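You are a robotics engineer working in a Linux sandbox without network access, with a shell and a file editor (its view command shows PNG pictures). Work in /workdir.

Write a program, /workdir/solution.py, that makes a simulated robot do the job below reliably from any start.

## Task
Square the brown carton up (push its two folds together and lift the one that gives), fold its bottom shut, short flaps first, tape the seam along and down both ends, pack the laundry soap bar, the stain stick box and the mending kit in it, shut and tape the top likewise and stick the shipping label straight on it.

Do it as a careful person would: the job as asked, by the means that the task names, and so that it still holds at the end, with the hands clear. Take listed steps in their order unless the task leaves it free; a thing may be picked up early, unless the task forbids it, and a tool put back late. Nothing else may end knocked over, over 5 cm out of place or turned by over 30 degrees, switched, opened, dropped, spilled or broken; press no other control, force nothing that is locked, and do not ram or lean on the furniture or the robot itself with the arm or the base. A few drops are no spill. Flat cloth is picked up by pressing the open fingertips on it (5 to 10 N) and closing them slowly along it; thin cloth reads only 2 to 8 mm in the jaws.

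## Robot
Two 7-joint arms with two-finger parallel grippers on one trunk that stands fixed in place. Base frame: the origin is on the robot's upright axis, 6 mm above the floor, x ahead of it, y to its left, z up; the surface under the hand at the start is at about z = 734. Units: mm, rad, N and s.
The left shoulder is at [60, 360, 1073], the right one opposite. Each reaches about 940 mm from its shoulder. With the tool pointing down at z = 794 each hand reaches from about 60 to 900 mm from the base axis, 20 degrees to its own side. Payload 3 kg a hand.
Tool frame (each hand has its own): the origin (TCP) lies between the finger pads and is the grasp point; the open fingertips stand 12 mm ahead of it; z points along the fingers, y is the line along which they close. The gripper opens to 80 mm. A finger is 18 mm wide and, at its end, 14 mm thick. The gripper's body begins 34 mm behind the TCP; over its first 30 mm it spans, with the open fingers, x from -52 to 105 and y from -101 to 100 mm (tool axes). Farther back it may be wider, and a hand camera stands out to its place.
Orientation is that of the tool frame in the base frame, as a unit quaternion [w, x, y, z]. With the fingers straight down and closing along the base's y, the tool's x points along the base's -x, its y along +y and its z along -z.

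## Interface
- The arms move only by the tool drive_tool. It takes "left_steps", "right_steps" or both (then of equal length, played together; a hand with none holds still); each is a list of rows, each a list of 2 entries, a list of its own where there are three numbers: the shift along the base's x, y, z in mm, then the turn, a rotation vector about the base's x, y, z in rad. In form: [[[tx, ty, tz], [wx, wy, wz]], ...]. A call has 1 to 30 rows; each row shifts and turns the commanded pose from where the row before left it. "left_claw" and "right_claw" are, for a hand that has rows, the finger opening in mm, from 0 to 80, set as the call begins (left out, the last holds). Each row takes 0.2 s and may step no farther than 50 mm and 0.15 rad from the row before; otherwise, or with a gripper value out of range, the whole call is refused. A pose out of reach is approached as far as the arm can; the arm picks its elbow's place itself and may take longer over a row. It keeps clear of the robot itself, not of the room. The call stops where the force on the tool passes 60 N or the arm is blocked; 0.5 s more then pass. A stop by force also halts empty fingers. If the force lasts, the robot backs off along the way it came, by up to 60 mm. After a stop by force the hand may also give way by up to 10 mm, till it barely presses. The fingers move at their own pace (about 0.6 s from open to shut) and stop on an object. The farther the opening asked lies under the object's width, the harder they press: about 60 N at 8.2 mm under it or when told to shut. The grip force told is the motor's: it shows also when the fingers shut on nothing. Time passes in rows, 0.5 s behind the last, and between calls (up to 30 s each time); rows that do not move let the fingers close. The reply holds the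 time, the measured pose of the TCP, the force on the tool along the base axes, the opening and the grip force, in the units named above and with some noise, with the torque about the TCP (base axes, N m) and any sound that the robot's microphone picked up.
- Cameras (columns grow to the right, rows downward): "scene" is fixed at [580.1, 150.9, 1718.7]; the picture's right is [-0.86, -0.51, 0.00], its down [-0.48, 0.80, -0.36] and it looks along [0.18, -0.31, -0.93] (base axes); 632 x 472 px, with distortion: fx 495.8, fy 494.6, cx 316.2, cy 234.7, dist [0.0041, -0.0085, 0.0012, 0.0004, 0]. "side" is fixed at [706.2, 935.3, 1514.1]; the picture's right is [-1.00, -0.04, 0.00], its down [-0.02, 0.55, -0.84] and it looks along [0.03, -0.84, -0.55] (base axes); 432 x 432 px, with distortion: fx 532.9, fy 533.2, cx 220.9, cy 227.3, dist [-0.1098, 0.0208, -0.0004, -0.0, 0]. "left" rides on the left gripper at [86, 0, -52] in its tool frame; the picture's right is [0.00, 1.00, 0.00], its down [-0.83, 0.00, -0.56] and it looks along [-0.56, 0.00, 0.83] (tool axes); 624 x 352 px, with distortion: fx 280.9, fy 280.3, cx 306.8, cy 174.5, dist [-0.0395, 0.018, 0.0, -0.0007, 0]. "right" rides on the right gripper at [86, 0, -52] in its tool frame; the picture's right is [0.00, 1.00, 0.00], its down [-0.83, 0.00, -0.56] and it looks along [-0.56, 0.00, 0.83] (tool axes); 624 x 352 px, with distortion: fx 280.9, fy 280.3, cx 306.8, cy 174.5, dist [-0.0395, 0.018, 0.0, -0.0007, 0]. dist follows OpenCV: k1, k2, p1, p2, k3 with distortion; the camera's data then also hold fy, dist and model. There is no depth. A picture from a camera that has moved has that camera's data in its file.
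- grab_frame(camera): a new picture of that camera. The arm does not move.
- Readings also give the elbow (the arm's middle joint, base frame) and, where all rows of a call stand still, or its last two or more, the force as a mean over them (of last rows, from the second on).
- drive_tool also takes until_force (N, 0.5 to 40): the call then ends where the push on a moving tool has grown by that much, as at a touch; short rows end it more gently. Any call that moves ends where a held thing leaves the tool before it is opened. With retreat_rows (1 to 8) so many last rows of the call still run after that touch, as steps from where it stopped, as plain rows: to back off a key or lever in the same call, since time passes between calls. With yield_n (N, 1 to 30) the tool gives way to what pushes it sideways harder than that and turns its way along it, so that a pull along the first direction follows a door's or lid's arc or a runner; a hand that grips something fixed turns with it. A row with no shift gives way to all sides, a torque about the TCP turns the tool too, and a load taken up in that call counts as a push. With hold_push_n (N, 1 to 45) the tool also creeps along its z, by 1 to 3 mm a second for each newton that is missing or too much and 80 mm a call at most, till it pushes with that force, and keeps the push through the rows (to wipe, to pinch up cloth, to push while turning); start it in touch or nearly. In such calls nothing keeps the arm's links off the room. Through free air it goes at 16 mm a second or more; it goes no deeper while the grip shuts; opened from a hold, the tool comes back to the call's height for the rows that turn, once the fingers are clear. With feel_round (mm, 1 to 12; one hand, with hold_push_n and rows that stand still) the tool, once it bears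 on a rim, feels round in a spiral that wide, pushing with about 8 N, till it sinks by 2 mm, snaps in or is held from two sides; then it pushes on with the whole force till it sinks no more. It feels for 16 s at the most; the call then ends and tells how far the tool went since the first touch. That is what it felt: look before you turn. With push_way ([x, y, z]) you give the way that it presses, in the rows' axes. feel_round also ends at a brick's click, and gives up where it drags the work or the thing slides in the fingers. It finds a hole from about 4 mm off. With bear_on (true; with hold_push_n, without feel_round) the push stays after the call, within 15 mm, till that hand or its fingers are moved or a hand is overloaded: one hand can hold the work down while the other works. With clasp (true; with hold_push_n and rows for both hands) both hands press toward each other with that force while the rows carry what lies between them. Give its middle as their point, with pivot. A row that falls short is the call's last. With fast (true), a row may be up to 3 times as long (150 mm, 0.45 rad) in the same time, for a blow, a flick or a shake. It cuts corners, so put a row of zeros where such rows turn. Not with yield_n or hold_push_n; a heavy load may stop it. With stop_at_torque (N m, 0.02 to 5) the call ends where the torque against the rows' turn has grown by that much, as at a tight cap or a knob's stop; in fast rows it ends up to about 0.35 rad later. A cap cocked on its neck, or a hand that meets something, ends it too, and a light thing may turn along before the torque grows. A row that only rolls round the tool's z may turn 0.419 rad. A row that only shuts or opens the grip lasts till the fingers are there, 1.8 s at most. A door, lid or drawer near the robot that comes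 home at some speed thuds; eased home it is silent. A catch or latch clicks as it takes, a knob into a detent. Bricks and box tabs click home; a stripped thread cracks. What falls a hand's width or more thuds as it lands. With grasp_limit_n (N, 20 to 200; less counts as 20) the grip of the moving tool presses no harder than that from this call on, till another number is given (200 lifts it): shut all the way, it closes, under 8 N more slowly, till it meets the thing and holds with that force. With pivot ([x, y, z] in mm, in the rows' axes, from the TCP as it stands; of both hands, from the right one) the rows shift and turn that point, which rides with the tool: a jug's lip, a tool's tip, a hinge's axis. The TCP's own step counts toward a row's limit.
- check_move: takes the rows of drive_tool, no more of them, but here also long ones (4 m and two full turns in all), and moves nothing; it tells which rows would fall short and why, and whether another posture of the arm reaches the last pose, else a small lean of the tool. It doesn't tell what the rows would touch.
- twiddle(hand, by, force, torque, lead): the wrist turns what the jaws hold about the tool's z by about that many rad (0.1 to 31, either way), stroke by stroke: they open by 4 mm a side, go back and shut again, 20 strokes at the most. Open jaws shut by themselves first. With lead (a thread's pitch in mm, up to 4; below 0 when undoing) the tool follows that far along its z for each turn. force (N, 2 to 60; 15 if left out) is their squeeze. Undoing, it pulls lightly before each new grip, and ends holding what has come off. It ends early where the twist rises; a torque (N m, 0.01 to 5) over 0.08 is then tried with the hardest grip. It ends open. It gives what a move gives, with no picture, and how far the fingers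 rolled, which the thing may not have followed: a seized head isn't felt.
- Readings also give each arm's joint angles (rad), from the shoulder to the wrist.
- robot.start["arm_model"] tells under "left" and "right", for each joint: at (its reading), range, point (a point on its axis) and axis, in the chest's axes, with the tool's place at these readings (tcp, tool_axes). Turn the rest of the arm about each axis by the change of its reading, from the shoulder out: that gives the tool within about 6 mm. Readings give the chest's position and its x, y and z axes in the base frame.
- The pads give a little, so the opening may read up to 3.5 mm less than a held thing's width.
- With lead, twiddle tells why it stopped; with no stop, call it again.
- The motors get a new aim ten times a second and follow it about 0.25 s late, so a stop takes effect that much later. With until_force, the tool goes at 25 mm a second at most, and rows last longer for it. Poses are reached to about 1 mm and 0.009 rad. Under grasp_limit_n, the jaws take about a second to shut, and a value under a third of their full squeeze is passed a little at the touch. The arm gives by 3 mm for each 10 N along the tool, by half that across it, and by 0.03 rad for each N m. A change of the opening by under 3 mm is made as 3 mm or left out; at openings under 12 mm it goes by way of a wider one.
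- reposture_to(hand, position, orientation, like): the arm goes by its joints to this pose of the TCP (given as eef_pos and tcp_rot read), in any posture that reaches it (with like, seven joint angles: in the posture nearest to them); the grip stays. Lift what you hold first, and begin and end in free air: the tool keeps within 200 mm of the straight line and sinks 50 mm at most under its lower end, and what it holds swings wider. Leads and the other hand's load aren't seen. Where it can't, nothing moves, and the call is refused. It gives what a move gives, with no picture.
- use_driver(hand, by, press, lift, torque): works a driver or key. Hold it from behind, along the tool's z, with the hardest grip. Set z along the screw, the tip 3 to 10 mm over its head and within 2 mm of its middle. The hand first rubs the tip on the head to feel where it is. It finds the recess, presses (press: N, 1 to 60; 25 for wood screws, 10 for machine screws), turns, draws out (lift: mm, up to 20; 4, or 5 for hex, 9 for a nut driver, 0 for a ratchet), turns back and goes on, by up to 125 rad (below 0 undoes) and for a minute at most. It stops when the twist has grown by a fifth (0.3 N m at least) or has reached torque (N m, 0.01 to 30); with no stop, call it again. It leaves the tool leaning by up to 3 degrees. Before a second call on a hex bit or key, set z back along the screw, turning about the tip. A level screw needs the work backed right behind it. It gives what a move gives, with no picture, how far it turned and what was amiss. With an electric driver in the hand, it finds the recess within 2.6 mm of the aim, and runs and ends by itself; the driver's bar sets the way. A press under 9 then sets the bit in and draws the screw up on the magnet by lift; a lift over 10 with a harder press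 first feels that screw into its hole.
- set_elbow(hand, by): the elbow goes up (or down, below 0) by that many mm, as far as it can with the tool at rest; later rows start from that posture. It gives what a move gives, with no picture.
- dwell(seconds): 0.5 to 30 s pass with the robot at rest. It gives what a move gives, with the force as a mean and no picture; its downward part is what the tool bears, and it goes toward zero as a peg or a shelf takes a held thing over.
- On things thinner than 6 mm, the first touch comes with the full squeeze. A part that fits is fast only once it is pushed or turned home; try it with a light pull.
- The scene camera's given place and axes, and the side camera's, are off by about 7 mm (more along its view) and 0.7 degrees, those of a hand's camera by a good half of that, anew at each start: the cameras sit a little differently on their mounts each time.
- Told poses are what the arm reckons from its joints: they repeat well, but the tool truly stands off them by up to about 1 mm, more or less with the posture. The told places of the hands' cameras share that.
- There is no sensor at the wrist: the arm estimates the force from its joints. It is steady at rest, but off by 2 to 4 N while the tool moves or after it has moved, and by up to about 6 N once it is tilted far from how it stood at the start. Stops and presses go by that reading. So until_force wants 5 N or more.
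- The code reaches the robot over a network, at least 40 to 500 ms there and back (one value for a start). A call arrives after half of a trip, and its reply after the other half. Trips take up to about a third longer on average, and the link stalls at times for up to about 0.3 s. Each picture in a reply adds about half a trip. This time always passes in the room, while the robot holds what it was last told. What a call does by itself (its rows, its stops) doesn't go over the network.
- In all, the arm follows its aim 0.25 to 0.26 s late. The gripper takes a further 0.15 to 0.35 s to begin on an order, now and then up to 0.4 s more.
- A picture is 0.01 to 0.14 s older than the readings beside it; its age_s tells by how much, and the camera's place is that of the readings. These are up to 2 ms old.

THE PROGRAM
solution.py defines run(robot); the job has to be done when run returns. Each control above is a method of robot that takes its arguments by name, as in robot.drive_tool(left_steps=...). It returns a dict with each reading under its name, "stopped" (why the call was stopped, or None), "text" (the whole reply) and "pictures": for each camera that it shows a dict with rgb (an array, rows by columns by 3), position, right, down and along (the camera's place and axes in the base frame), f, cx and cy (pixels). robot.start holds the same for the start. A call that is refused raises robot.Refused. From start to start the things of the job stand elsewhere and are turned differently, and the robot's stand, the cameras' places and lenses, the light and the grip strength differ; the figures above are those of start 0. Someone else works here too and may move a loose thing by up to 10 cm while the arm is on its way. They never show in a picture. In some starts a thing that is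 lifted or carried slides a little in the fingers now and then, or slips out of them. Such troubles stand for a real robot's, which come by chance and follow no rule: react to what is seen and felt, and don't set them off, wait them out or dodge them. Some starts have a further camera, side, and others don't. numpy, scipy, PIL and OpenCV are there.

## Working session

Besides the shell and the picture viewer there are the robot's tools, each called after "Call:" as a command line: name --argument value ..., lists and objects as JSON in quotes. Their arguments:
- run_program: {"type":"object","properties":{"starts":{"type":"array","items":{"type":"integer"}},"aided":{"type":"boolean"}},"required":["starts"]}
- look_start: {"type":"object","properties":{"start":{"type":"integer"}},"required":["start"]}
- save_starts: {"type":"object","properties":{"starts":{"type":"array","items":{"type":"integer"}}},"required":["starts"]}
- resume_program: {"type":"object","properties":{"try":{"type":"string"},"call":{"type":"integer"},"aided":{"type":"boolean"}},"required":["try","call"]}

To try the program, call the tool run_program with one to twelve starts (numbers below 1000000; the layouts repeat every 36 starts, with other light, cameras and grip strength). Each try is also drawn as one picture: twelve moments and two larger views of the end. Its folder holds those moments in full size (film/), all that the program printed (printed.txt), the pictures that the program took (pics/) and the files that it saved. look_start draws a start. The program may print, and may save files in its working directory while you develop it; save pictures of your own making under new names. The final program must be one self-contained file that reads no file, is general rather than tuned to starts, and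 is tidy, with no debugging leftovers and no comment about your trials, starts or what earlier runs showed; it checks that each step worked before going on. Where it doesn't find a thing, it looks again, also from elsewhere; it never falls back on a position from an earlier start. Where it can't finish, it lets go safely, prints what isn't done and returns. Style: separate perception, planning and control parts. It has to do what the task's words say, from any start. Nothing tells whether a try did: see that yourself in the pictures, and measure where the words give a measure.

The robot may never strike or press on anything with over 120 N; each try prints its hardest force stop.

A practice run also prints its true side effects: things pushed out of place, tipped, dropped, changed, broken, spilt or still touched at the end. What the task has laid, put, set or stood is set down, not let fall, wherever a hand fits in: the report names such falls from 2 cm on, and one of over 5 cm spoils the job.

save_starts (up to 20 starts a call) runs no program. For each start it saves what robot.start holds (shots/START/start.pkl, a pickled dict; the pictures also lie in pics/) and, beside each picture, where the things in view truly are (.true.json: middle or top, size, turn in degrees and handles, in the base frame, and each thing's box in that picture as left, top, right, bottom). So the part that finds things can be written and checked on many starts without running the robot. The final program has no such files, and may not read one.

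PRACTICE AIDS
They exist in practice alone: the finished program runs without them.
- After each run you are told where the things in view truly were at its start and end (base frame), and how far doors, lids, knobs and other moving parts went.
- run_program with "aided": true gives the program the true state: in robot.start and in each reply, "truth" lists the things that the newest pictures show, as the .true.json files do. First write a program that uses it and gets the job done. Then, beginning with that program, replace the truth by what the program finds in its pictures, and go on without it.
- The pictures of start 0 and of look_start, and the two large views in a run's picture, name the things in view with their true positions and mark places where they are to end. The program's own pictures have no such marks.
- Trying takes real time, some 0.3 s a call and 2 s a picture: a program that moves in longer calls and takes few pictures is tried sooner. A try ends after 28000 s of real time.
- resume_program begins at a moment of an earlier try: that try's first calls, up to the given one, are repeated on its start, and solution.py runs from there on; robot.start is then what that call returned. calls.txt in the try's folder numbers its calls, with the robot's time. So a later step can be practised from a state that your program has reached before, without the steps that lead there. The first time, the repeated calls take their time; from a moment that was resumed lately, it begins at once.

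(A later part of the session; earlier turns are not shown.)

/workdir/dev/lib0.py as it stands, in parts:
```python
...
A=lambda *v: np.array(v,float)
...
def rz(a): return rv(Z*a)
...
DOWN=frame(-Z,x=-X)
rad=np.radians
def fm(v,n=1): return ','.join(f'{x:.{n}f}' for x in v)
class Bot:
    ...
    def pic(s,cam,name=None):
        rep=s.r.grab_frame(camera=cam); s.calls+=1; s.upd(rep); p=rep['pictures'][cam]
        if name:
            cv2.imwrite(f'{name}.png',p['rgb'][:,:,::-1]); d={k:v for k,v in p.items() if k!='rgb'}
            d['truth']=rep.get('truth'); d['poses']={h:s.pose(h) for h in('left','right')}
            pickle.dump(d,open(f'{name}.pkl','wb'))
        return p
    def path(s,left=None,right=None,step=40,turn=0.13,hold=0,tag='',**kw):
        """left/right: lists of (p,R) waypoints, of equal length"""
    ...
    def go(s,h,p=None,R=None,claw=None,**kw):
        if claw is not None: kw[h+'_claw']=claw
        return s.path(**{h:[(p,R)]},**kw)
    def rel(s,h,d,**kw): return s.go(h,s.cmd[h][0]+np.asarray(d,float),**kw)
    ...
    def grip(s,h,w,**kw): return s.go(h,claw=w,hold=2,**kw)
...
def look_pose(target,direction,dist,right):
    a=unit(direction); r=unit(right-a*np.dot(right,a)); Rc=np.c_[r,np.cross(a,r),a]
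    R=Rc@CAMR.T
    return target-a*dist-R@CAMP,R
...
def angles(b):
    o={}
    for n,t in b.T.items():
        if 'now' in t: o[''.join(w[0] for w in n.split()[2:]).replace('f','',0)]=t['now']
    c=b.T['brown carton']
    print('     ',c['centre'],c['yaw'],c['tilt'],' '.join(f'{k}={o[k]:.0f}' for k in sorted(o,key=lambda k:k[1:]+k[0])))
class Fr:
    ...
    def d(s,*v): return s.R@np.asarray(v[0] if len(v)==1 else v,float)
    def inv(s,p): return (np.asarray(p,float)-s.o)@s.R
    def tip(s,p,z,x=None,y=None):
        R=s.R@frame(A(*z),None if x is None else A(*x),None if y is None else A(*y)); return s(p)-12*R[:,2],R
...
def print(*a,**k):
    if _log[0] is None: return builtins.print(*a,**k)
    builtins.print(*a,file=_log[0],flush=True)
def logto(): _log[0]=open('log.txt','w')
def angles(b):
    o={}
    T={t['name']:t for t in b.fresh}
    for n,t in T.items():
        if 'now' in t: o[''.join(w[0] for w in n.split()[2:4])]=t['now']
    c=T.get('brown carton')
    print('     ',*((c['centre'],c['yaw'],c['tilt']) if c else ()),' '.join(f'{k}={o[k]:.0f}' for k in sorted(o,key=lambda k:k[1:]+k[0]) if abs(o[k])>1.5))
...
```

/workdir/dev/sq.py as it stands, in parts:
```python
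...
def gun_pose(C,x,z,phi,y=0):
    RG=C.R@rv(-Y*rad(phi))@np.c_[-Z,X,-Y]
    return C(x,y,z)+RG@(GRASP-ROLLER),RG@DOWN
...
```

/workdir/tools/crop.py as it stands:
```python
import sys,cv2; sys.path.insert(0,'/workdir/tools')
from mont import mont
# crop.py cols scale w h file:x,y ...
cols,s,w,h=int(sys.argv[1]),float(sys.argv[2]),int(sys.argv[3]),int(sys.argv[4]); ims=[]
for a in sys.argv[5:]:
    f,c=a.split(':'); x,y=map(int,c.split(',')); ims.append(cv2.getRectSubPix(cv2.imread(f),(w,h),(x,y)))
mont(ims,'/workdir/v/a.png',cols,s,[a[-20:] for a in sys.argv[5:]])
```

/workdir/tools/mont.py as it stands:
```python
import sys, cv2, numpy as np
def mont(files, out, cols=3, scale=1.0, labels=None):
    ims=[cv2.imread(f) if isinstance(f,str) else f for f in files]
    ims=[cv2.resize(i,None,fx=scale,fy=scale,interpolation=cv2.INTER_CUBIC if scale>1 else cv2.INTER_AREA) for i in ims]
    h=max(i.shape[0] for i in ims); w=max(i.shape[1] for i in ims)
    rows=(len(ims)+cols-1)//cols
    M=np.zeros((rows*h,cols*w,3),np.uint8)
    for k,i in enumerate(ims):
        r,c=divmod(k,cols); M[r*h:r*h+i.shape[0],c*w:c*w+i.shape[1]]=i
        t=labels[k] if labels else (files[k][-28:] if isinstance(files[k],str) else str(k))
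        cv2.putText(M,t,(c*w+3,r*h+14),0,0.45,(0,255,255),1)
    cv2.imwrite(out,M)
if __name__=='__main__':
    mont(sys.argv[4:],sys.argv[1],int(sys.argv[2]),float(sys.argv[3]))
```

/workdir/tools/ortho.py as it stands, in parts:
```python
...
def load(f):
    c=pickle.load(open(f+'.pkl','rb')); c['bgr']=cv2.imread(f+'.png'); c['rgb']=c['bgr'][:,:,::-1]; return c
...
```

```bash
cd /workdir && L=$(./last) && cat $L/log.txt && python3 tools/crop.py 4 2.5 160 160 $L/{b,c,d,e}_sc.png:400,300 $L/{b,c,d,e}_sd.png:160,200; tail -1 $L/calls.txt
```

```text
   NOTE ['heard: rip, rip']
[1] (-120, 196, 40) t=399.9 |r 356,-148,1091 e -1.0,0.8,3.2 F 2.5,1.9,5.1 g22 
    roller -117.1,1.0,201.5 M -0.44,-0.42,0.82 Fl -6.5,-0.6,23.8
[2] (-132, 186, 43) t=403.1 |r 336,-148,1074 e -0.9,0.4,0.8 F -1.5,2.1,-1.6 g22 
    roller -134.5,0.3,185.7 M -0.48,0.66,0.53 Fl -4.1,-0.7,23.6
[3] (-132, 160, 51) t=406.8 |r 316,-148,1032 e -0.7,0.7,0.3 F -0.5,3.0,-1.0 g22 
    roller -134.2,-1.0,159.0 M -0.58,0.53,0.59 Fl -3.3,-1.0,23.5
   NOTE ['heard: rip']
   SHORT right [ 7.2  1.  21.5] 0.13,-0.34,-0.11,3.04,1.58,1.53,-0.50 every row is in reach
[5] (-132, 130, 58) t=408.9 |r 308,-148,1008 e 0.0,0.0,0.0 F -5.6,1.4,-1.6 g22 
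    roller -133.4,1.4,142.6 M -0.48,1.04,0.31 Fl -2.2,0.3,23.2
      [573.0, -60.0, 869.0] -179.0 90 bb=90 fb=90 lb=95 rb=94 bw=92 lw=88 rw=88
[8] (-133, 130, 54) t=411.2 |r 309,-148,995 e 0.6,0.7,-0.3 F -6.5,3.7,0.3 g22 
    roller -132.2,1.3,129.9 M -0.78,0.97,0.33 Fl -0.6,-0.5,22.0
[9] (-133, 130, 50) t=413.1 |r 319,-148,1003 e 0.7,0.0,-0.7 F -3.8,3.2,-4.3 g22 
    roller -132.4,-0.1,129.2 M -0.34,1.06,0.41 Fl -0.6,-0.2,22.1
[10] (-133, 130, 46) t=415.1 |r 329,-149,1012 e 0.8,-0.2,-0.1 F -4.9,3.9,-4.1 g22 
    roller -132.5,-0.3,129.8 M -0.35,0.90,0.10 Fl -0.7,-0.3,22.2
   NOTE ['heard: snap']
[11] (-133, 130, 42) t=417.0 |r 339,-149,1018 e 0.5,-0.2,-0.7 F -6.1,1.3,-3.2 g22 
    roller -132.5,-0.7,129.3 M -0.30,0.94,0.01 Fl -0.7,-0.4,22.0
[12] (-133, 130, 38) t=419.0 |r 350,-149,1025 e 0.4,-0.4,-0.3 F -6.5,2.7,-2.0 g22 
    roller -133.2,-0.5,129.3 M -0.49,1.15,0.28 Fl 0.5,-0.4,22.3
      [574.0, -59.0, 869.0] -179.0 90 bb=90 fb=90 lb=95 rb=94 bw=92 lw=88 rw=88
[15] (-160, 150, 38) t=422.2 |r 325,-149,1045 e 1.8,-0.2,-0.3 F 0.3,2.3,-4.6 g22 
    roller -155.7,0.1,151.0 M -0.30,0.47,0.59 Fl 0.0,-0.1,22.5
[16] (-160, 230, 20) t=426.3 |r 378,-148,1144 e 1.1,-0.2,0.5 F -1.2,2.7,-6.0 g22 
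    roller -156.0,0.2,231.0 M -0.01,0.26,0.25 Fl -0.1,-0.3,22.6
      [574.0, -59.0, 869.0] -179.0 90 bb=90 fb=90 lb=95 rb=94 bw=92 lw=88 rw=88
[19] (-160, 230, 20, -200) t=428.7 |r 380,-349,1144 e 1.6,-0.4,0.2 F 1.1,1.8,-2.3 g22 
    roller -155.5,-200.0,230.7 M -0.64,0.19,0.54 Fl 0.1,0.2,22.2
      [574.0, -59.0, 869.0] -179.0 90 bb=90 fb=90 lb=95 rb=94 bw=92 lw=88 rw=88
166 428.8 s grab_frame
```

View /workdir/v/a.png

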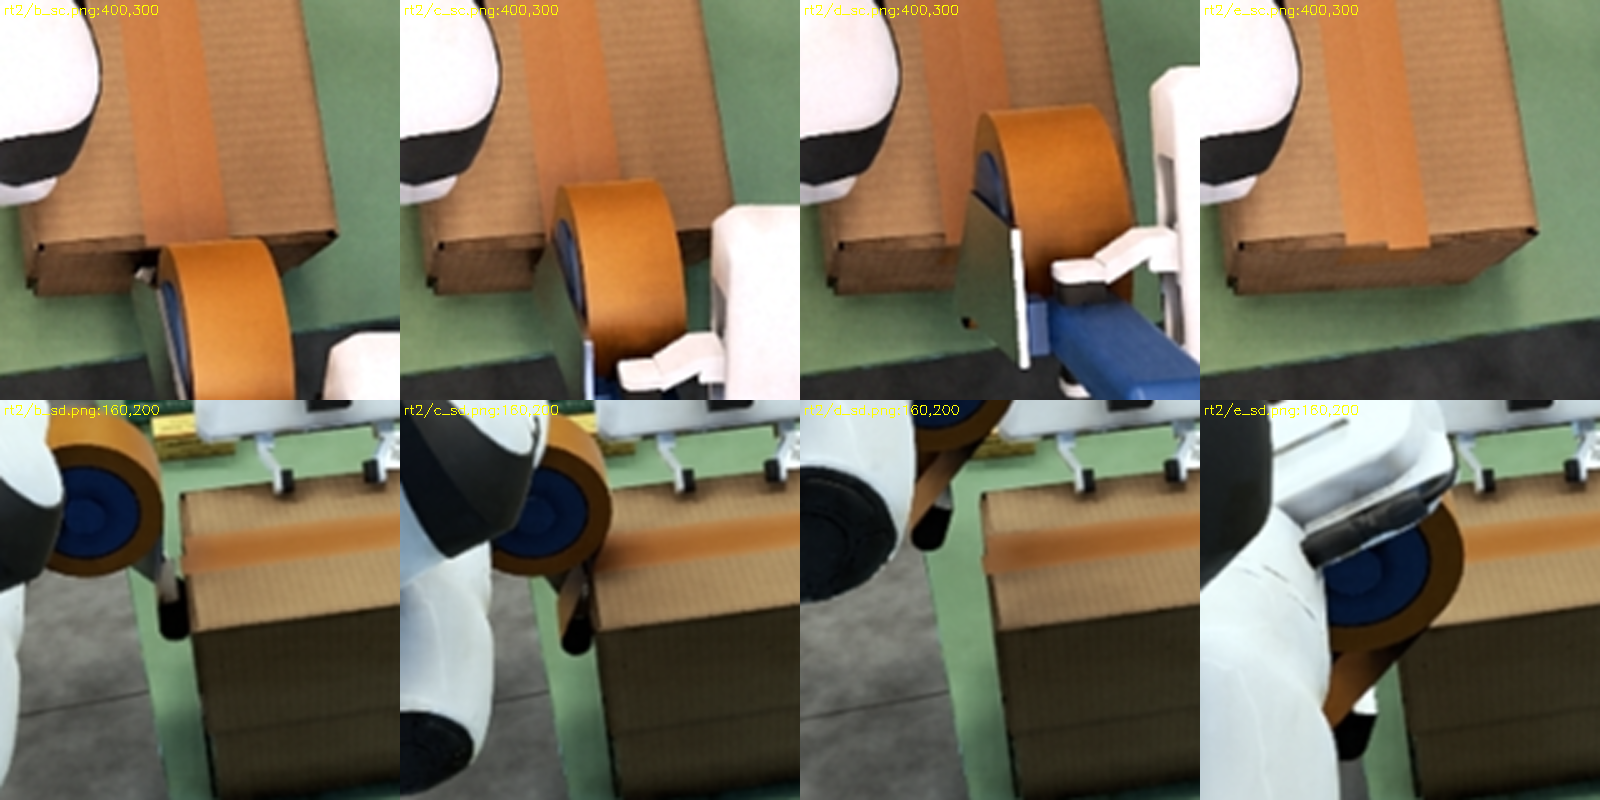

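```bash
cd /workdir
cat > dev/e7.py <<'EOF'
def run(robot):
    logto(); b=Bot(robot); b.q=True; C=Fr(A(572.5,-146.5,733),rz(.014)); G=Fr(A(752,-485,733),rz(rad(3)))
    b.path(right=[(A(550,-450,1100),rz(-np.pi/2)@DOWN),(G(-40,-18,200),G.R@DOWN),(G(-40,-18,45),G.R@DOWN)])
    b.go('right',G(-40,-18,28),step=4); b.grip('right',60); b.rel('right',Z*250)
    b.rel('left',Z*80); angles(b)
    b.go('left',*look_pose(C(-124,0,150),A(.7,-.15,-.7),260,Y)); b.pic('left','n')
    b.path(left=[(C(-100,50,330),DOWN),look_pose(C(124,0,150),A(-.55,-.5,-.65),260,X)]); b.pic('left','f')
    L=b.T['shipping label']; print(L,b.T.get('label feeder'))
    F=Fr(A(*L['centre']),rz(rad(L['yaw']+90)))
    b.go('left',*look_pose(F(-40,0,0),F.d(.3,0,-1),200,Y)); b.pic('left','l0')
    b.go('left',*F.tip((-90,0,15),(.8,0,-.6),x=(0,0,1))); b.pic('left','l1')
EOF
./mk dev/sq.py dev/e7.py; python3 - <<'EOF'
import pickle
s=pickle.load(open('/workdir/shots/2/start.pkl','rb'))
for h in('left','right'): print(s['arm_model'][h])
EOF
```

```text
{'at': [0.18658, -0.04992, 0.08343, 2.27137, 0.00524, 0.91996, 0.26651], 'range': [[-2.86234, 2.86234], [-1.72788, 1.72788], [-2.86234, 2.86234], [0.10472, 3.03687], [-2.86234, 2.86234], [-0.57596, 3.12414], [-3.64774, 2.07694]], 'point': [[60.0, 360.0, 0.0], [60.0, 360.0, 0.0], [44.5, 362.9, 315.6], [123.9, 340.9, 319.7], [466.7, 246.8, 152.7], [466.7, 246.8, 152.7], [551.6, 223.7, 45.7]], 'axis': [[0.0, 0.0, -1.0], [0.1855, 0.9826, 0.0], [0.049, -0.0093, -0.9988], [0.2666, 0.9638, 0.0042], [-0.7675, 0.2097, 0.6058], [0.2636, 0.9646, 0.0], [-0.0001, 0.0, 1.0]], 'slides': [False, False, False, False, False, False, False], 'tcp': [551.6, 223.7, -54.3], 'tool_axes': [[-1.0, 0.0001, -0.0001], [0.0001, 1.0, 0.0], [0.0001, 0.0, -1.0]]}
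{'at': [0.111, 0.16633, 0.08447, 2.04483, -0.01728, 0.93113, 0.20543], 'range': [[-2.86234, 2.86234], [-1.72788, 1.72788], [-2.86234, 2.86234], [0.10472, 3.03687], [-2.86234, 2.86234], [-0.57596, 3.12414], [-3.64774, 2.07694]], 'point': [[60.0, -360.0, 0.0], [60.0, -360.0, 0.0], [112.0, -354.2, 311.6], [191.8, -338.3, 298.0], [541.9, -267.0, 135.0], [541.9, -267.0, 135.0], [628.1, -249.1, 28.0]], 'axis': [[0.0, 0.0, 1.0], [-0.1109, 0.9938, 0.0], [0.1645, 0.0184, 0.9862], [-0.1932, 0.9811, 0.014], [0.7855, 0.1632, -0.597], [-0.2033, 0.9791, 0.0001], [0.0, 0.0001, -1.0]], 'slides': [False, False, False, False, False, False, False], 'tcp': [628.1, -249.1, -72.0], 'tool_axes': [[-1.0, 0.0007, 0.0], [0.0007, 1.0, 0.0001], [0.0, 0.0001, -1.0]]}
```

```bash
cd /workdir && sed -i "s/(.8,0,-.6),x=(0,0,1)/(.8,0,-.6),x=(-1,0,0)/" dev/e7.py && ./mk dev/sq.py dev/e7.py
```

```text
(no output)
```

Call:
resume_program --try "runs/020_start2" --call 166 --aided true

```text
start 2: the program ran to its end; ended at 455 s after 15 calls; force stops 0; side effects: pc kit broken; picture: runs/021_start2/film.png
truly, at the start (base frame, mm): brown carton middle [602.0, -132.0, 735.0], turned -84.0 degrees; laundry soap bar middle [576.0, 73.0, 750.0], turned 175.0 degrees; brown carton inside top [557.0, -137.0, 821.0], turned -84.0 degrees; stain stick box middle [439.0, 116.0, 751.0], turned -74.0 degrees; mending kit middle [608.0, 188.0, 747.0], turned -167.0 degrees; shipping label middle [728.0, 148.0, 808.0], turned -100.0 degrees; brown carton back wall middle [618.0, -301.0, 744.0], turned to 178.0 degrees (shut 90.0, open 0.0); brown carton back top flap middle [712.0, -292.0, 744.0], turned to 0.0 degrees (shut 90.0, open 0.0); brown carton right wall middle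 [622.0, -336.0, 738.0], turned to 2.0 degrees (shut 90.0, open 0.0); brown carton back bottom flap middle [525.0, -310.0, 744.0], turned to 0.0 degrees (shut 90.0, open 0.0); brown carton right top flap middle [711.0, -327.0, 738.0], turned to -0.0 degrees (shut 90.0, open 0.0); brown carton right bottom flap middle [532.0, -345.0, 738.0], turned to -0.0 degrees (shut 90.0, open 0.0); brown carton left wall middle [598.0, -97.0, 741.0], turned to 2.0 degrees (shut 90.0, open 0.0); brown carton front top flap middle [695.0, -123.0, 735.0], turned to 0.0 degrees (shut 90.0, open 0.0); brown carton left top flap middle [688.0, -88.0, 741.0], turned to 0.0 degrees (shut 90.0, open 0.0); brown carton front bottom flap middle [508.0, -141.0, 735.0], turned to 0.0 degrees (shut 90.0, open 0.0)
truly, at the end (base frame, mm): brown carton middle [572.0, -58.0, 869.0], turned -179.0 degrees; laundry soap bar middle [480.0, 331.0, 750.0], turned 180.0 degrees; brown carton inside top [573.0, -145.0, 914.0], turned -179.0 degrees; stain stick box middle [451.0, 420.0, 751.0], turned 0.0 degrees; mending kit middle [621.0, 380.0, 747.0], turned -180.0 degrees; shipping label middle [728.0, 148.0, 808.0], turned -100.0 degrees; label feeder middle [754.0, 144.0, 770.0], turned -100.0 degrees; brown carton front top flap middle [572.0, -59.0, 775.0], turned to 1.4 degrees (shut 90.0, open 0.0); blue tape gun middle [752.0, -485.0, 762.0], turned 3.0 degrees; brown carton front bottom flap middle [573.0, -102.0, 920.0], turned to 90.4 degrees (shut 90.0, open 0.0); brown carton left wall middle [693.0, -144.0, 869.0], turned to 88.1 degrees (shut 90.0, open 0.0); brown carton left top flap middle [693.0, -144.0, 779.0], turned to -0.0 degrees (shut 90.0, open 0.0); brown carton left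 bottom flap middle [650.0, -143.0, 912.0], turned to 95.2 degrees (shut 90.0, open 0.0); brown carton back wall middle [569.0, -232.0, 869.0], turned to 91.9 degrees (shut 90.0, open 0.0); brown carton right bottom flap middle [492.0, -148.0, 913.0], turned to 93.6 degrees (shut 90.0, open 0.0); brown carton back bottom flap middle [569.0, -189.0, 920.0], turned to 90.3 degrees (shut 90.0, open 0.0)
truly, parts that move: brown carton back wall turns from 90 (shut) to 0 (open) degrees: 178 at the start, 91.9 to 178 on the way, 91.9 at the end; brown carton back top flap turns from 90 (shut) to 0 (open) degrees: 0 at the start, 0 to 0.2 on the way, 0.2 at the end; brown carton right wall turns from 90 (shut) to 0 (open) degrees: 2 at the start, 2 to 88.1 on the way, 88.1 at the end; brown carton back bottom flap turns from 90 (shut) to 0 (open) degrees: 0 at the start, 0 to 90.4 on the way, 90.3 at the end; brown carton right top flap turns from 90 (shut) to 0 (open) degrees: -0 at the start, -0 to -0 on the way, 0 at the end; brown carton right bottom flap turns from 90 (shut) to 0 (open) degrees: -0 at the start, -0 to 93.6 on the way, 93.6 at the end; brown carton left wall turns from 90 (shut) to 0 (open) degrees: 2 at the start, 2 to 88.1 on the way, 88.1 at the end; brown carton front top flap turns from 90 (shut) to 0 (open) degrees: 0 at the start, 0 to 1.4 on the way, 1.4 at the end
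```

```bash
cd /workdir && L=$(./last) && cat $L/log.txt && python3 tools/mont.py v/a.png 2 1.2 $L/{n,f,l0,l1}.png runs/004_start11/lab[01].png; tail -1 $L/calls.txt
```

```text
[1]  t=435.4 |r 713,-504,778 e -0.2,0.8,0.5 F -0.4,-0.6,-3.0 g22 q -0.3,0.8,0.1,1.7,-0.1,0.7,-0.2 
[2]  t=437.0 |r 712,-505,762 e -0.5,0.2,0.5 F -2.0,0.2,-0.9 g22 q -0.3,0.8,0.1,1.7,-0.1,0.6,-0.2 
[3]  t=438.7 |r 712,-505,762 e -1.0,0.2,0.8 F -2.2,-0.6,1.4 g60 q -0.3,0.8,0.1,1.7,-0.1,0.6,-0.2 
[4]  t=440.7 |r 712,-504,1012 e -0.9,0.7,0.9 F -0.7,-1.9,-0.2 g60 q -0.3,0.4,0.1,1.6,-0.0,1.1,-0.2 
   SHORT left [ -3.6  -0.4 -12.9] 0.52,0.32,0.14,1.94,0.78,0.64,-1.50 every row is in reach
[6]  t=441.6 |l 569,-79,1003 e 0.0,0.0,0.0 F -1.0,-0.3,-2.1 g60 q 0.5,0.3,0.1,1.9,0.8,0.6,-1.5 
      [572.0, -58.0, 869.0] -179.0 90 bb=90 fb=90 lb=95 rb=94 bw=92 lw=88 rw=88
[7]  t=444.6 |l 360,-124,1031 e 0.0,-0.8,0.7 F 0.6,-1.0,-1.1 g60 q 1.0,0.0,0.0,2.2,-0.2,0.7,1.0 
   SHORT left [-135.7   -2.7   19.7] 0.56,1.07,0.05,0.45,0.22,1.79,-0.47 left hand would fall short: row 1 (row 1: the arm is stretched; short by 136.0 mm and 0.0 rad; no clear posture reaches the last pose from here)
[10]  t=448.2 |l 655,-95,1039 e 0.0,0.0,0.0 F -0.4,-2.1,-1.6 g60 q 0.6,1.1,0.0,0.4,0.2,1.8,-0.5 
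{'name': 'shipping label', 'centre': [728.0, 148.0, 808.0], 'size': [76.0, 114.0, 0.0], 'yaw': -100.0, 'tilt': 0, 'foot_top_z': [807.0, 809.0]} None
[12]  t=450.9 |l 697,160,924 e -1.0,-0.5,0.0 F -0.5,-0.7,-2.0 g60 q 0.4,0.7,-0.2,1.4,0.3,1.4,0.1 
[14]  t=455.1 |l 630,166,830 e -0.0,0.2,-0.6 F -1.4,1.2,-0.7 g60 q 1.7,1.4,-1.2,2.2,2.6,0.6,-1.3 
181 455.1 s grab_frame
```

View /workdir/v/a.png

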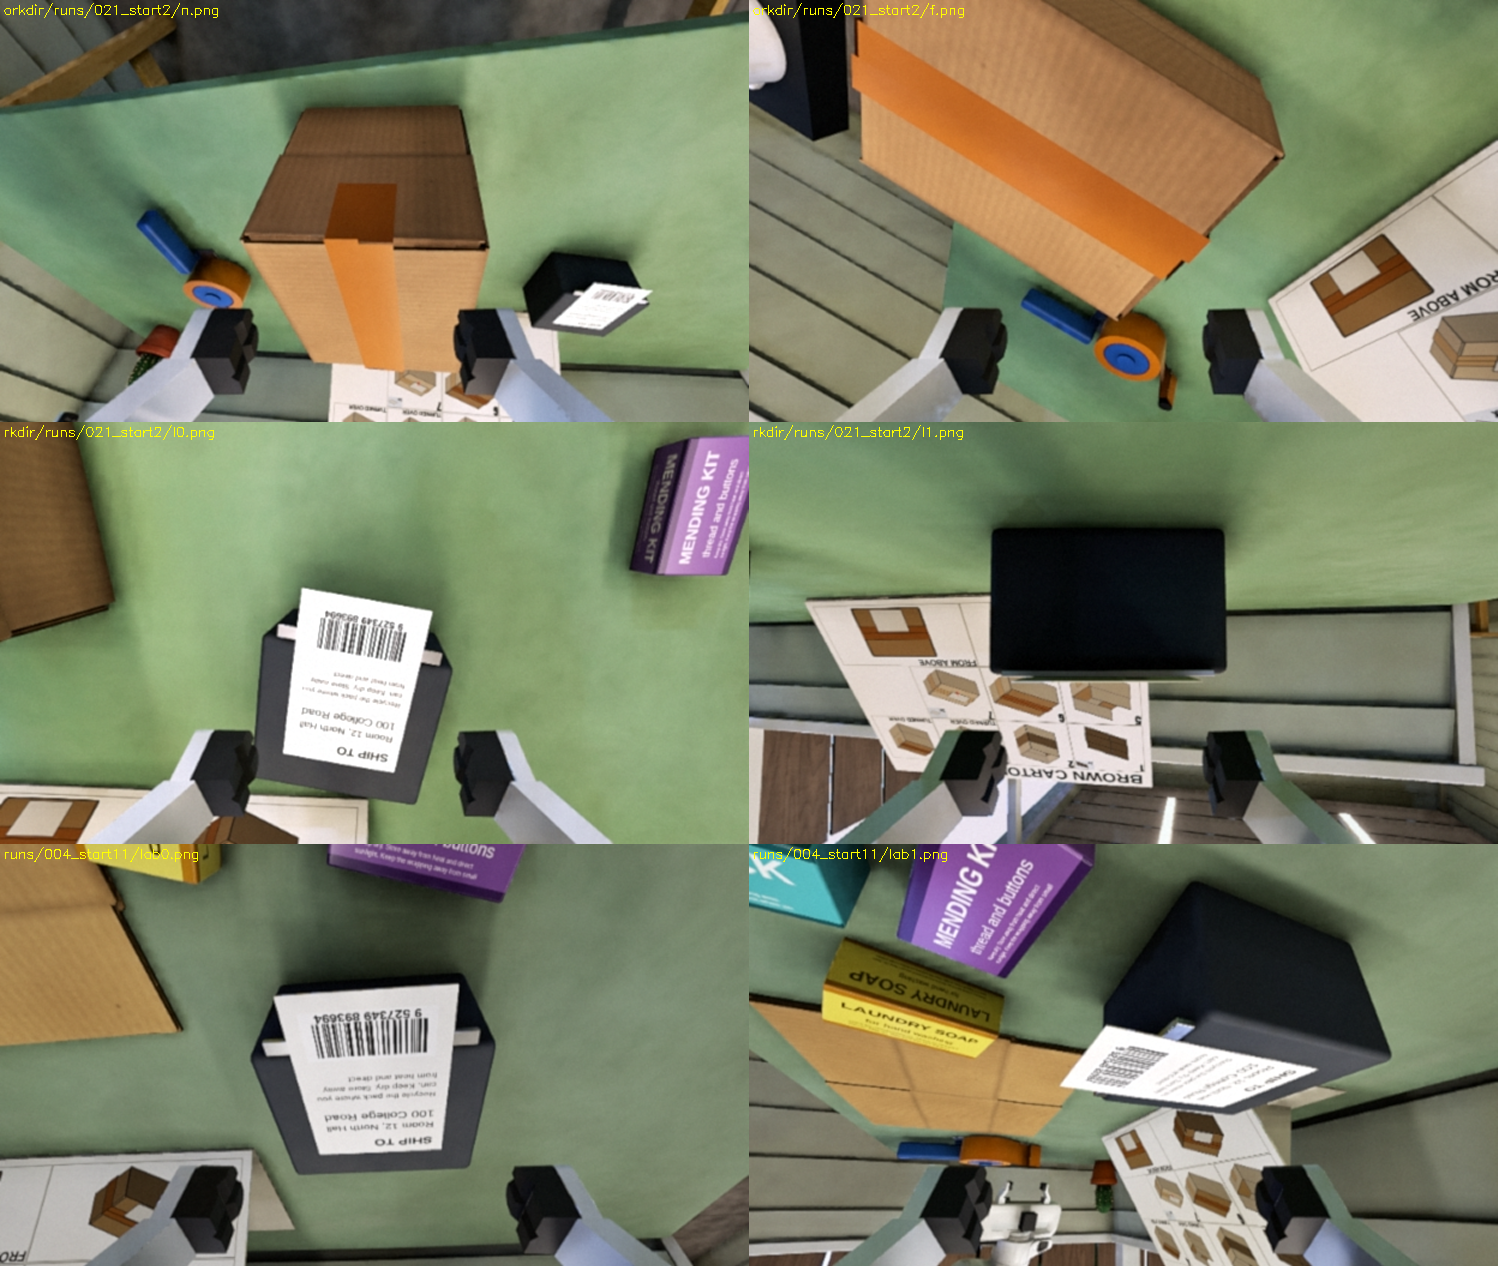

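```bash
cd /workdir && cat > dev/e8.py <<'EOF'
def run(robot):
    logto(); b=Bot(robot); b.q=True; C=Fr(A(571,-145,733),rz(.014)); F=Fr(A(728,148,808),rz(rad(-10)))
    def lab(n): b.pic('right',n); print('   ',b.T['shipping label'])
    def P(x,z,t=30): return F.tip((x,0,z),(np.cos(rad(t)),0,-np.sin(rad(t))),x=(0,1,0))
    b.path(left=[(A(600,180,950),None),P(-120,120),P(-80,10)],left_claw=24)
    lp=look_pose(F(-20,0,10),A(-.3,1,-.33),210,-X)
    b.path(right=[(A(750,-200,1050),rz(np.pi/2)@DOWN),(lp[0]+Z*150,lp[1]),lp]); lab('r0')
    b.go('left',*P(-40,0),step=8); lab('r1')
    b.grip('left',0,grasp_limit_n=25); lab('r2')
    b.go('left',*P(-40,10),step=4); lab('r3')
    b.go('left',*P(-45,40),step=6); lab('r4')
    b.go('left',*P(-60,90),step=6); lab('r5')
EOF
./mk dev/sq.py dev/e8.py
```

```text
(no output)
```

Call:
resume_program --try "runs/021_start2" --call 181 --aided true

```text
start 2: the program ran to its end; ended at 475 s after 13 calls; force stops 0; side effects: pc kit broken; pc label is still touched; picture: runs/022_start2/film.png
truly, at the start (base frame, mm): brown carton middle [602.0, -132.0, 735.0], turned -84.0 degrees; laundry soap bar middle [576.0, 73.0, 750.0], turned 175.0 degrees; brown carton inside top [557.0, -137.0, 821.0], turned -84.0 degrees; stain stick box middle [439.0, 116.0, 751.0], turned -74.0 degrees; mending kit middle [608.0, 188.0, 747.0], turned -167.0 degrees; shipping label middle [728.0, 148.0, 808.0], turned -100.0 degrees; brown carton back wall middle [618.0, -301.0, 744.0], turned to 178.0 degrees (shut 90.0, open 0.0); brown carton back top flap middle [712.0, -292.0, 744.0], turned to 0.0 degrees (shut 90.0, open 0.0); brown carton right wall middle [622.0, -336.0, 738.0], turned to 2.0 degrees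 (shut 90.0, open 0.0); brown carton back bottom flap middle [525.0, -310.0, 744.0], turned to 0.0 degrees (shut 90.0, open 0.0); brown carton right top flap middle [711.0, -327.0, 738.0], turned to -0.0 degrees (shut 90.0, open 0.0); brown carton right bottom flap middle [532.0, -345.0, 738.0], turned to -0.0 degrees (shut 90.0, open 0.0); brown carton left wall middle [598.0, -97.0, 741.0], turned to 2.0 degrees (shut 90.0, open 0.0); brown carton front top flap middle [695.0, -123.0, 735.0], turned to 0.0 degrees (shut 90.0, open 0.0); brown carton left top flap middle [688.0, -88.0, 741.0], turned to 0.0 degrees (shut 90.0, open 0.0); brown carton front bottom flap middle [508.0, -141.0, 735.0], turned to 0.0 degrees (shut 90.0, open 0.0)
truly, at the end (base frame, mm): brown carton middle [572.0, -58.0, 869.0], turned -179.0 degrees; laundry soap bar middle [480.0, 331.0, 750.0], turned 180.0 degrees; brown carton inside top [573.0, -145.0, 914.0], turned -179.0 degrees; stain stick box middle [451.0, 420.0, 751.0], turned 0.0 degrees; mending kit middle [621.0, 380.0, 747.0], turned -180.0 degrees; shipping label middle [697.0, 153.0, 871.0], turned -100.0 degrees; label feeder middle [754.0, 144.0, 770.0], turned -100.0 degrees; brown carton left wall middle [693.0, -144.0, 869.0], turned to 88.1 degrees (shut 90.0, open 0.0); brown carton left bottom flap middle [650.0, -143.0, 912.0], turned to 95.2 degrees (shut 90.0, open 0.0); brown carton front bottom flap middle [573.0, -102.0, 920.0], turned to 90.4 degrees (shut 90.0, open 0.0); brown carton left top flap middle [693.0, -144.0, 779.0], turned to -0.0 degrees (shut 90.0, open 0.0); brown carton front top flap middle [572.0, -59.0, 775.0], turned to 1.4 degrees (shut 90.0, open 0.0); leaflet middle [977.0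, -57.0, 865.0], turned -91.0 degrees; brown carton back bottom flap middle [569.0, -189.0, 920.0], turned to 90.3 degrees (shut 90.0, open 0.0); brown carton right bottom flap middle [492.0, -148.0, 913.0], turned to 93.6 degrees (shut 90.0, open 0.0); brown carton back wall middle [569.0, -232.0, 869.0], turned to 91.9 degrees (shut 90.0, open 0.0)
truly, parts that move: brown carton back wall turns from 90 (shut) to 0 (open) degrees: 178 at the start, 91.9 to 178 on the way, 91.9 at the end; brown carton back top flap turns from 90 (shut) to 0 (open) degrees: 0 at the start, 0 to 0.3 on the way, 0.2 at the end; brown carton right wall turns from 90 (shut) to 0 (open) degrees: 2 at the start, 2 to 88.1 on the way, 88.1 at the end; brown carton back bottom flap turns from 90 (shut) to 0 (open) degrees: 0 at the start, 0 to 90.3 on the way, 90.3 at the end; brown carton right top flap turns from 90 (shut) to 0 (open) degrees: -0 at the start, -0 to -0 on the way, 0 at the end; brown carton right bottom flap turns from 90 (shut) to 0 (open) degrees: -0 at the start, -0 to 93.6 on the way, 93.6 at the end; brown carton left wall turns from 90 (shut) to 0 (open) degrees: 2 at the start, 2 to 88.1 on the way, 88.1 at the end; brown carton front top flap turns from 90 (shut) to 0 (open) degrees: 0 at the start, 0 to 1.4 on the way, 1.4 at the end
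```

```bash
cd /workdir && L=$(./last) && cat $L/log.txt && python3 tools/mont.py v/a.png 3 1 $L/r?.png; tail -1 $L/calls.txt
```

```text
[1]  t=459.7 |l 640,164,824 e 0.8,0.0,-0.3 F -1.1,0.1,0.6 g24 q 1.8,1.6,-1.2,2.2,2.9,0.6,-2.9 
[2]  t=465.0 |r 741,57,893 e -0.2,0.5,-0.5 F -1.3,1.8,2.1 g60 q 0.1,1.2,0.7,1.0,0.1,1.1,-1.5 
    {'name': 'shipping label', 'centre': [728.0, 148.0, 808.0], 'size': [76.0, 114.0, 0.0], 'yaw': -100.0, 'tilt': 0, 'foot_top_z': [807.0, 809.0]}
[4]  t=466.9 |l 679,156,814 e 0.5,-0.6,-0.2 F -2.2,0.8,0.1 g24 q 1.6,1.5,-1.2,2.0,2.9,0.5,-3.0 
    {'name': 'shipping label', 'centre': [728.0, 148.0, 808.0], 'size': [76.0, 114.0, 0.0], 'yaw': -100.0, 'tilt': 0, 'foot_top_z': [807.0, 809.0]}
[6]  t=469.4 |l 681,156,823 e 2.6,-0.8,8.8 F 6.4,-0.8,18.7 g0 q 1.6,1.5,-1.2,2.0,2.9,0.5,-3.0 
    {'name': 'shipping label', 'centre': [730.0, 148.0, 817.0], 'size': [76.0, 114.0, 0.0], 'yaw': -100.0, 'tilt': 0, 'foot_top_z': [808.0, 826.0]}
[8]  t=470.9 |l 680,156,824 e 1.4,-0.7,-0.3 F 0.4,0.5,0.2 g0 q 1.6,1.5,-1.2,2.0,2.8,0.5,-3.0 
    {'name': 'shipping label', 'centre': [724.0, 149.0, 826.0], 'size': [76.0, 114.0, 0.0], 'yaw': -100.0, 'tilt': 29, 'foot_top_z': [808.0, 845.0]}
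[10]  t=472.7 |l 674,156,854 e 1.1,-1.3,0.3 F -1.7,1.1,-1.5 g0 q 1.6,1.4,-1.2,2.1,2.8,0.6,-3.0 
    {'name': 'shipping label', 'centre': [720.0, 149.0, 833.0], 'size': [76.0, 114.0, 0.0], 'yaw': -100.0, 'tilt': 26, 'foot_top_z': [808.0, 857.0]}
[12]  t=475.2 |l 660,159,904 e 1.1,-0.8,0.2 F -0.8,0.0,-1.5 g0 q 1.7,1.3,-1.3,2.2,2.6,0.6,-2.9 
    {'name': 'shipping label', 'centre': [697.0, 153.0, 871.0], 'size': [76.0, 114.0, 0.0], 'yaw': -100.0, 'tilt': 43, 'foot_top_z': [834.0, 908.0]}
194 475.2 s grab_frame
```

View /workdir/v/a.png

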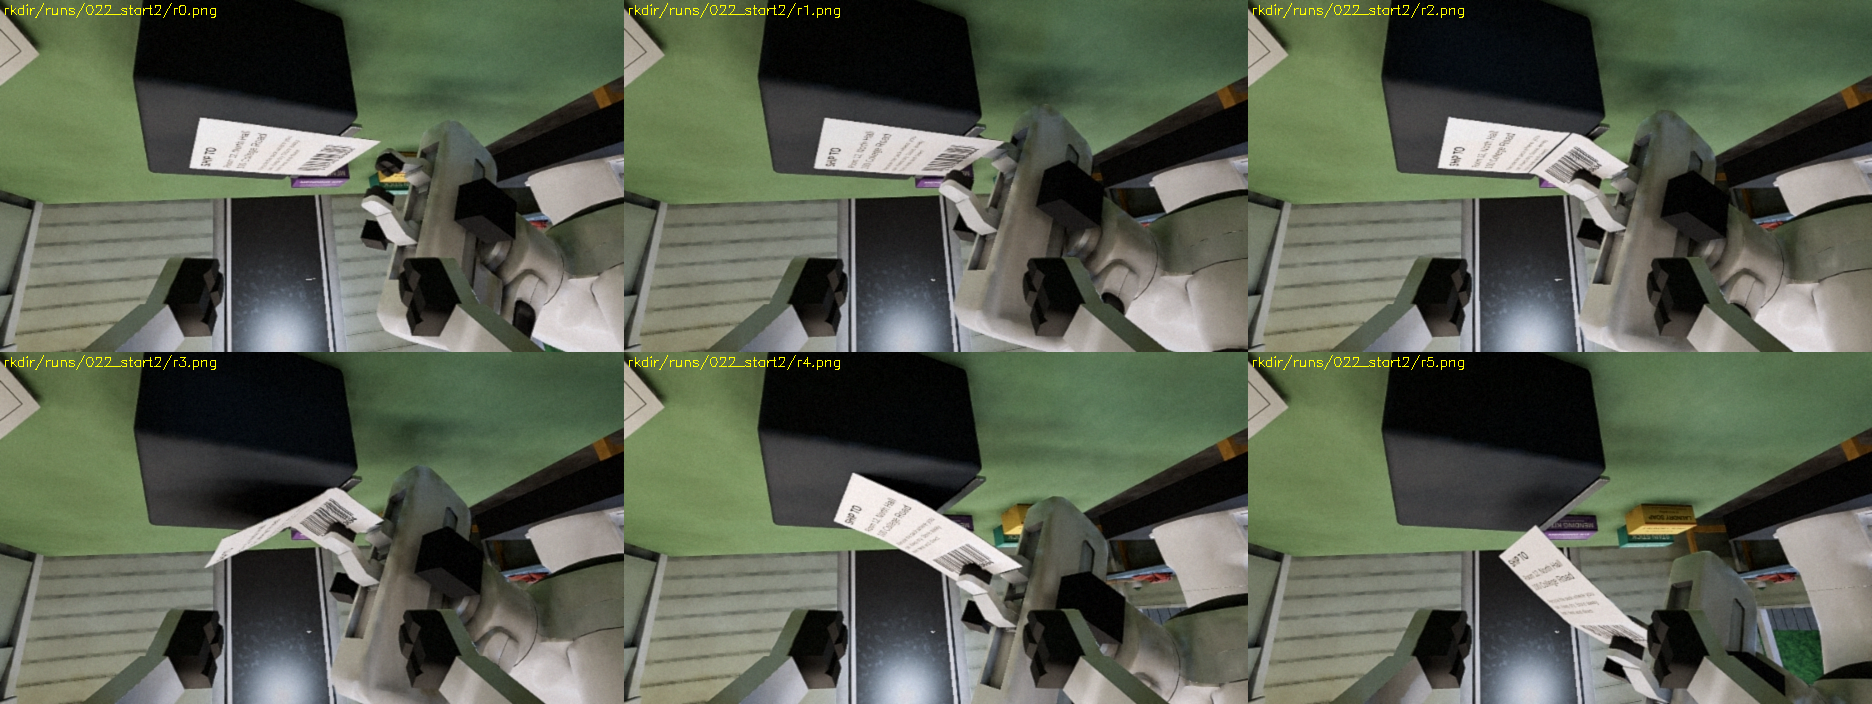

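```bash
cd /workdir
cat > dev/e9.py <<'EOF'
def run(robot):
    logto(); b=Bot(robot); b.q=True; C=Fr(A(571,-145,733),rz(.014)); T=Fr(C(0,44,189),C.R)
    def lab(n): b.pic('right',n); t=b.T['shipping label']; print('   ',fm(T.inv(t['centre'])),t['yaw'],t['tilt'],t['foot_top_z'])
    def P(x,z,t=30): return T.tip((x-17*np.cos(rad(t)),0,z+17*np.sin(rad(t))),(np.cos(rad(t)),0,-np.sin(rad(t))),x=(0,1,0))
    def Q(a,t,dz=0): return P(57-80*np.cos(rad(a)),80*np.sin(rad(a))+dz,t)
    lp=look_pose(T(0,0,10),A(-.2,1,-.3),200,-X)
    b.path(right=[(b.cmd['right'][0]+Z*150,None),(lp[0]+Z*50,lp[1]),lp])
    b.path(left=[(b.cmd['left'][0]+Z*170,None),Q(43,30,70),Q(43,30,10)]); lab('r0')
    b.go('left',*Q(43,30,-3),step=4); lab('r1')
    b.path(left=[Q(35,35),Q(25,45)],step=4); lab('r2')
    b.path(left=[Q(15,55),Q(7,60)],step=4); lab('r3')
    b.path(left=[Q(1,62)],step=2); lab('r4')
    b.path(left=[Q(-2,62)],step=2); lab('r5')
    b.grip('left',14); lab('r6')
    b.rel('left',-b.cmd['left'][1][:,2]*25,step=4); lab('r7')
    b.rel('left',A(-30,0,60),step=8); lab('r8')
EOF
./mk dev/sq.py dev/e9.py
```

```text
(no output)
```

Call:
resume_program --try "runs/022_start2" --call 194 --aided true

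```text
start 2: the program ran to its end; ended at 497 s after 19 calls; force stops 0; side effects: pc kit broken; picture: runs/023_start2/film.png
truly, at the start (base frame, mm): brown carton middle [602.0, -132.0, 735.0], turned -84.0 degrees; laundry soap bar middle [576.0, 73.0, 750.0], turned 175.0 degrees; brown carton inside top [557.0, -137.0, 821.0], turned -84.0 degrees; stain stick box middle [439.0, 116.0, 751.0], turned -74.0 degrees; mending kit middle [608.0, 188.0, 747.0], turned -167.0 degrees; shipping label middle [728.0, 148.0, 808.0], turned -100.0 degrees; brown carton back wall middle [618.0, -301.0, 744.0], turned to 178.0 degrees (shut 90.0, open 0.0); brown carton back top flap middle [712.0, -292.0, 744.0], turned to 0.0 degrees (shut 90.0, open 0.0); brown carton right wall middle [622.0, -336.0, 738.0], turned to 2.0 degrees (shut 90.0, open 0.0); brown carton back bottom flap middle [525.0, -310.0, 744.0], turned to 0.0 degrees (shut 90.0, open 0.0); brown carton right top flap middle [711.0, -327.0, 738.0], turned to -0.0 degrees (shut 90.0, open 0.0); brown carton right bottom flap middle [532.0, -345.0, 738.0], turned to -0.0 degrees (shut 90.0, open 0.0); brown carton left wall middle [598.0, -97.0, 741.0], turned to 2.0 degrees (shut 90.0, open 0.0); brown carton front top flap middle [695.0, -123.0, 735.0], turned to 0.0 degrees (shut 90.0, open 0.0); brown carton left top flap middle [688.0, -88.0, 741.0], turned to 0.0 degrees (shut 90.0, open 0.0); brown carton front bottom flap middle [508.0, -141.0, 735.0], turned to 0.0 degrees (shut 90.0, open 0.0)
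truly, at the end (base frame, mm): brown carton middle [572.0, -59.0, 869.0], turned -179.0 degrees; laundry soap bar middle [480.0, 331.0, 750.0], turned 180.0 degrees; brown carton inside top [573.0, -145.0, 914.0], turned -179.0 degrees; stain stick box middle [451.0, 420.0, 751.0], turned 0.0 degrees; mending kit middle [621.0, 380.0, 747.0], turned -180.0 degrees; shipping label middle [568.0, -100.0, 922.0], turned -89.0 degrees; brown carton back bottom flap middle [569.0, -189.0, 920.0], turned to 90.3 degrees (shut 90.0, open 0.0); brown carton left bottom flap middle [649.0, -143.0, 912.0], turned to 95.2 degrees (shut 90.0, open 0.0); brown carton front bottom flap middle [573.0, -102.0, 920.0], turned to 90.4 degrees (shut 90.0, open 0.0); brown carton right bottom flap middle [492.0, -148.0, 913.0], turned to 93.6 degrees (shut 90.0, open 0.0); brown carton back wall middle [569.0, -232.0, 869.0], turned to 91.9 degrees (shut 90.0, open 0.0); brown carton right wall middle [449.0, -147.0, 869.0], turned to 88.1 degrees (shut 90.0, open 0.0); brown carton left wall middle [692.0, -144.0, 869.0], turned to 88.1 degrees (shut 90.0, open 0.0); brown carton back top flap middle [569.0, -232.0, 775.0], turned to 0.2 degrees (shut 90.0, open 0.0); brown carton left top flap middle [692.0, -144.0, 779.0], turned to -0.0 degrees (shut 90.0, open 0.0); brown carton right top flap middle [449.0, -147.0, 779.0], turned to 0.0 degrees (shut 90.0, open 0.0)
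truly, parts that move: brown carton back wall turns from 90 (shut) to 0 (open) degrees: 178 at the start, 91.9 to 178 on the way, 91.9 at the end; brown carton back top flap turns from 90 (shut) to 0 (open) degrees: 0 at the start, 0 to 0.2 on the way, 0.2 at the end; brown carton right wall turns from 90 (shut) to 0 (open) degrees: 2 at the start, 2 to 88.1 on the way, 88.1 at the end; brown carton back bottom flap turns from 90 (shut) to 0 (open) degrees: 0 at the start, 0 to 90.3 on the way, 90.3 at the end; brown carton right top flap turns from 90 (shut) to 0 (open) degrees: -0 at the start, -0 to -0 on the way, 0 at the end; brown carton right bottom flap turns from 90 (shut) to 0 (open) degrees: -0 at the start, -0 to 93.6 on the way, 93.6 at the end; brown carton left wall turns from 90 (shut) to 0 (open) degrees: 2 at the start, 2 to 88.1 on the way, 88.1 at the end; brown carton front top flap turns from 90 (shut) to 0 (open) degrees: 0 at the start, 0 to 1.4 on the way, 1.2 at the end
```

```bash
cd /workdir && L=$(./last) && cat $L/log.txt && python3 tools/mont.py v/a.png 3 .8 $L/r?.png; tail -1 $L/calls.txt
```

```text
[1]  t=478.7 |r 591,-191,1003 e 0.1,0.3,-0.3 F -2.0,1.7,2.5 g60 q -0.7,0.3,0.9,2.1,0.6,1.0,-1.9 
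[2]  t=482.2 |l 544,-101,1002 e 0.2,0.3,0.7 F -0.5,1.8,-1.0 g0 q 2.1,1.4,-1.4,2.1,1.2,0.3,-1.2 
    11.6,0.8,47.0 -89.0 42 [933.0, 1005.0]
[4]  t=483.7 |l 544,-101,988 e 0.1,0.3,0.3 F -1.1,0.7,-0.9 g0 q 2.1,1.4,-1.4,2.0,1.2,0.3,-1.2 
    13.6,0.8,34.0 -89.0 41 [921.0, 992.0]
[6]  t=485.4 |l 535,-101,977 e 0.2,0.4,1.1 F -0.8,1.4,-1.6 g0 q 2.1,1.3,-1.4,2.0,1.2,0.5,-1.3 
    7.6,0.9,29.0 -89.0 32 [921.0, 982.0]
[8]  t=487.2 |l 534,-102,957 e 0.2,-0.1,0.3 F -0.8,-0.6,-0.2 g0 q 2.0,1.2,-1.4,1.9,1.1,0.8,-1.3 
    7.6,0.9,20.0 -89.0 9 [921.0, 963.0]
[10]  t=488.7 |l 534,-102,950 e 0.3,0.0,1.2 F -1.4,0.4,2.0 g0 q 2.0,1.2,-1.4,1.9,1.1,0.8,-1.3 
    7.6,0.9,16.0 -89.0 0 [921.0, 955.0]
[12]  t=490.2 |l 534,-102,950 e 0.1,-0.1,5.2 F -1.6,1.0,8.7 g0 q 2.0,1.2,-1.4,1.9,1.1,0.8,-1.3 
    7.6,-0.1,16.0 -89.0 0 [921.0, 955.0]
[14]  t=492.2 |l 534,-102,950 e -0.2,-0.3,5.2 F -1.0,0.9,0.4 g14 q 2.0,1.2,-1.4,1.9,1.1,0.8,-1.3 
    4.6,-0.1,15.0 -89.0 1 [921.0, 952.0]
[16]  t=494.3 |l 522,-101,968 e -0.1,0.7,0.7 F -0.8,0.0,-2.9 g14 q 2.1,1.1,-1.4,2.0,1.1,0.8,-1.3 
    2.6,1.0,16.0 -89.0 15 [921.0, 956.0]
[18]  t=496.8 |l 493,-101,1028 e 1.0,0.7,1.1 F 0.1,0.6,-1.6 g14 q 2.2,1.1,-1.6,2.0,1.0,0.9,-1.3 
    -2.4,1.0,0.0 -89.0 0 [921.0, 922.0]
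213 496.8 s grab_frame
```

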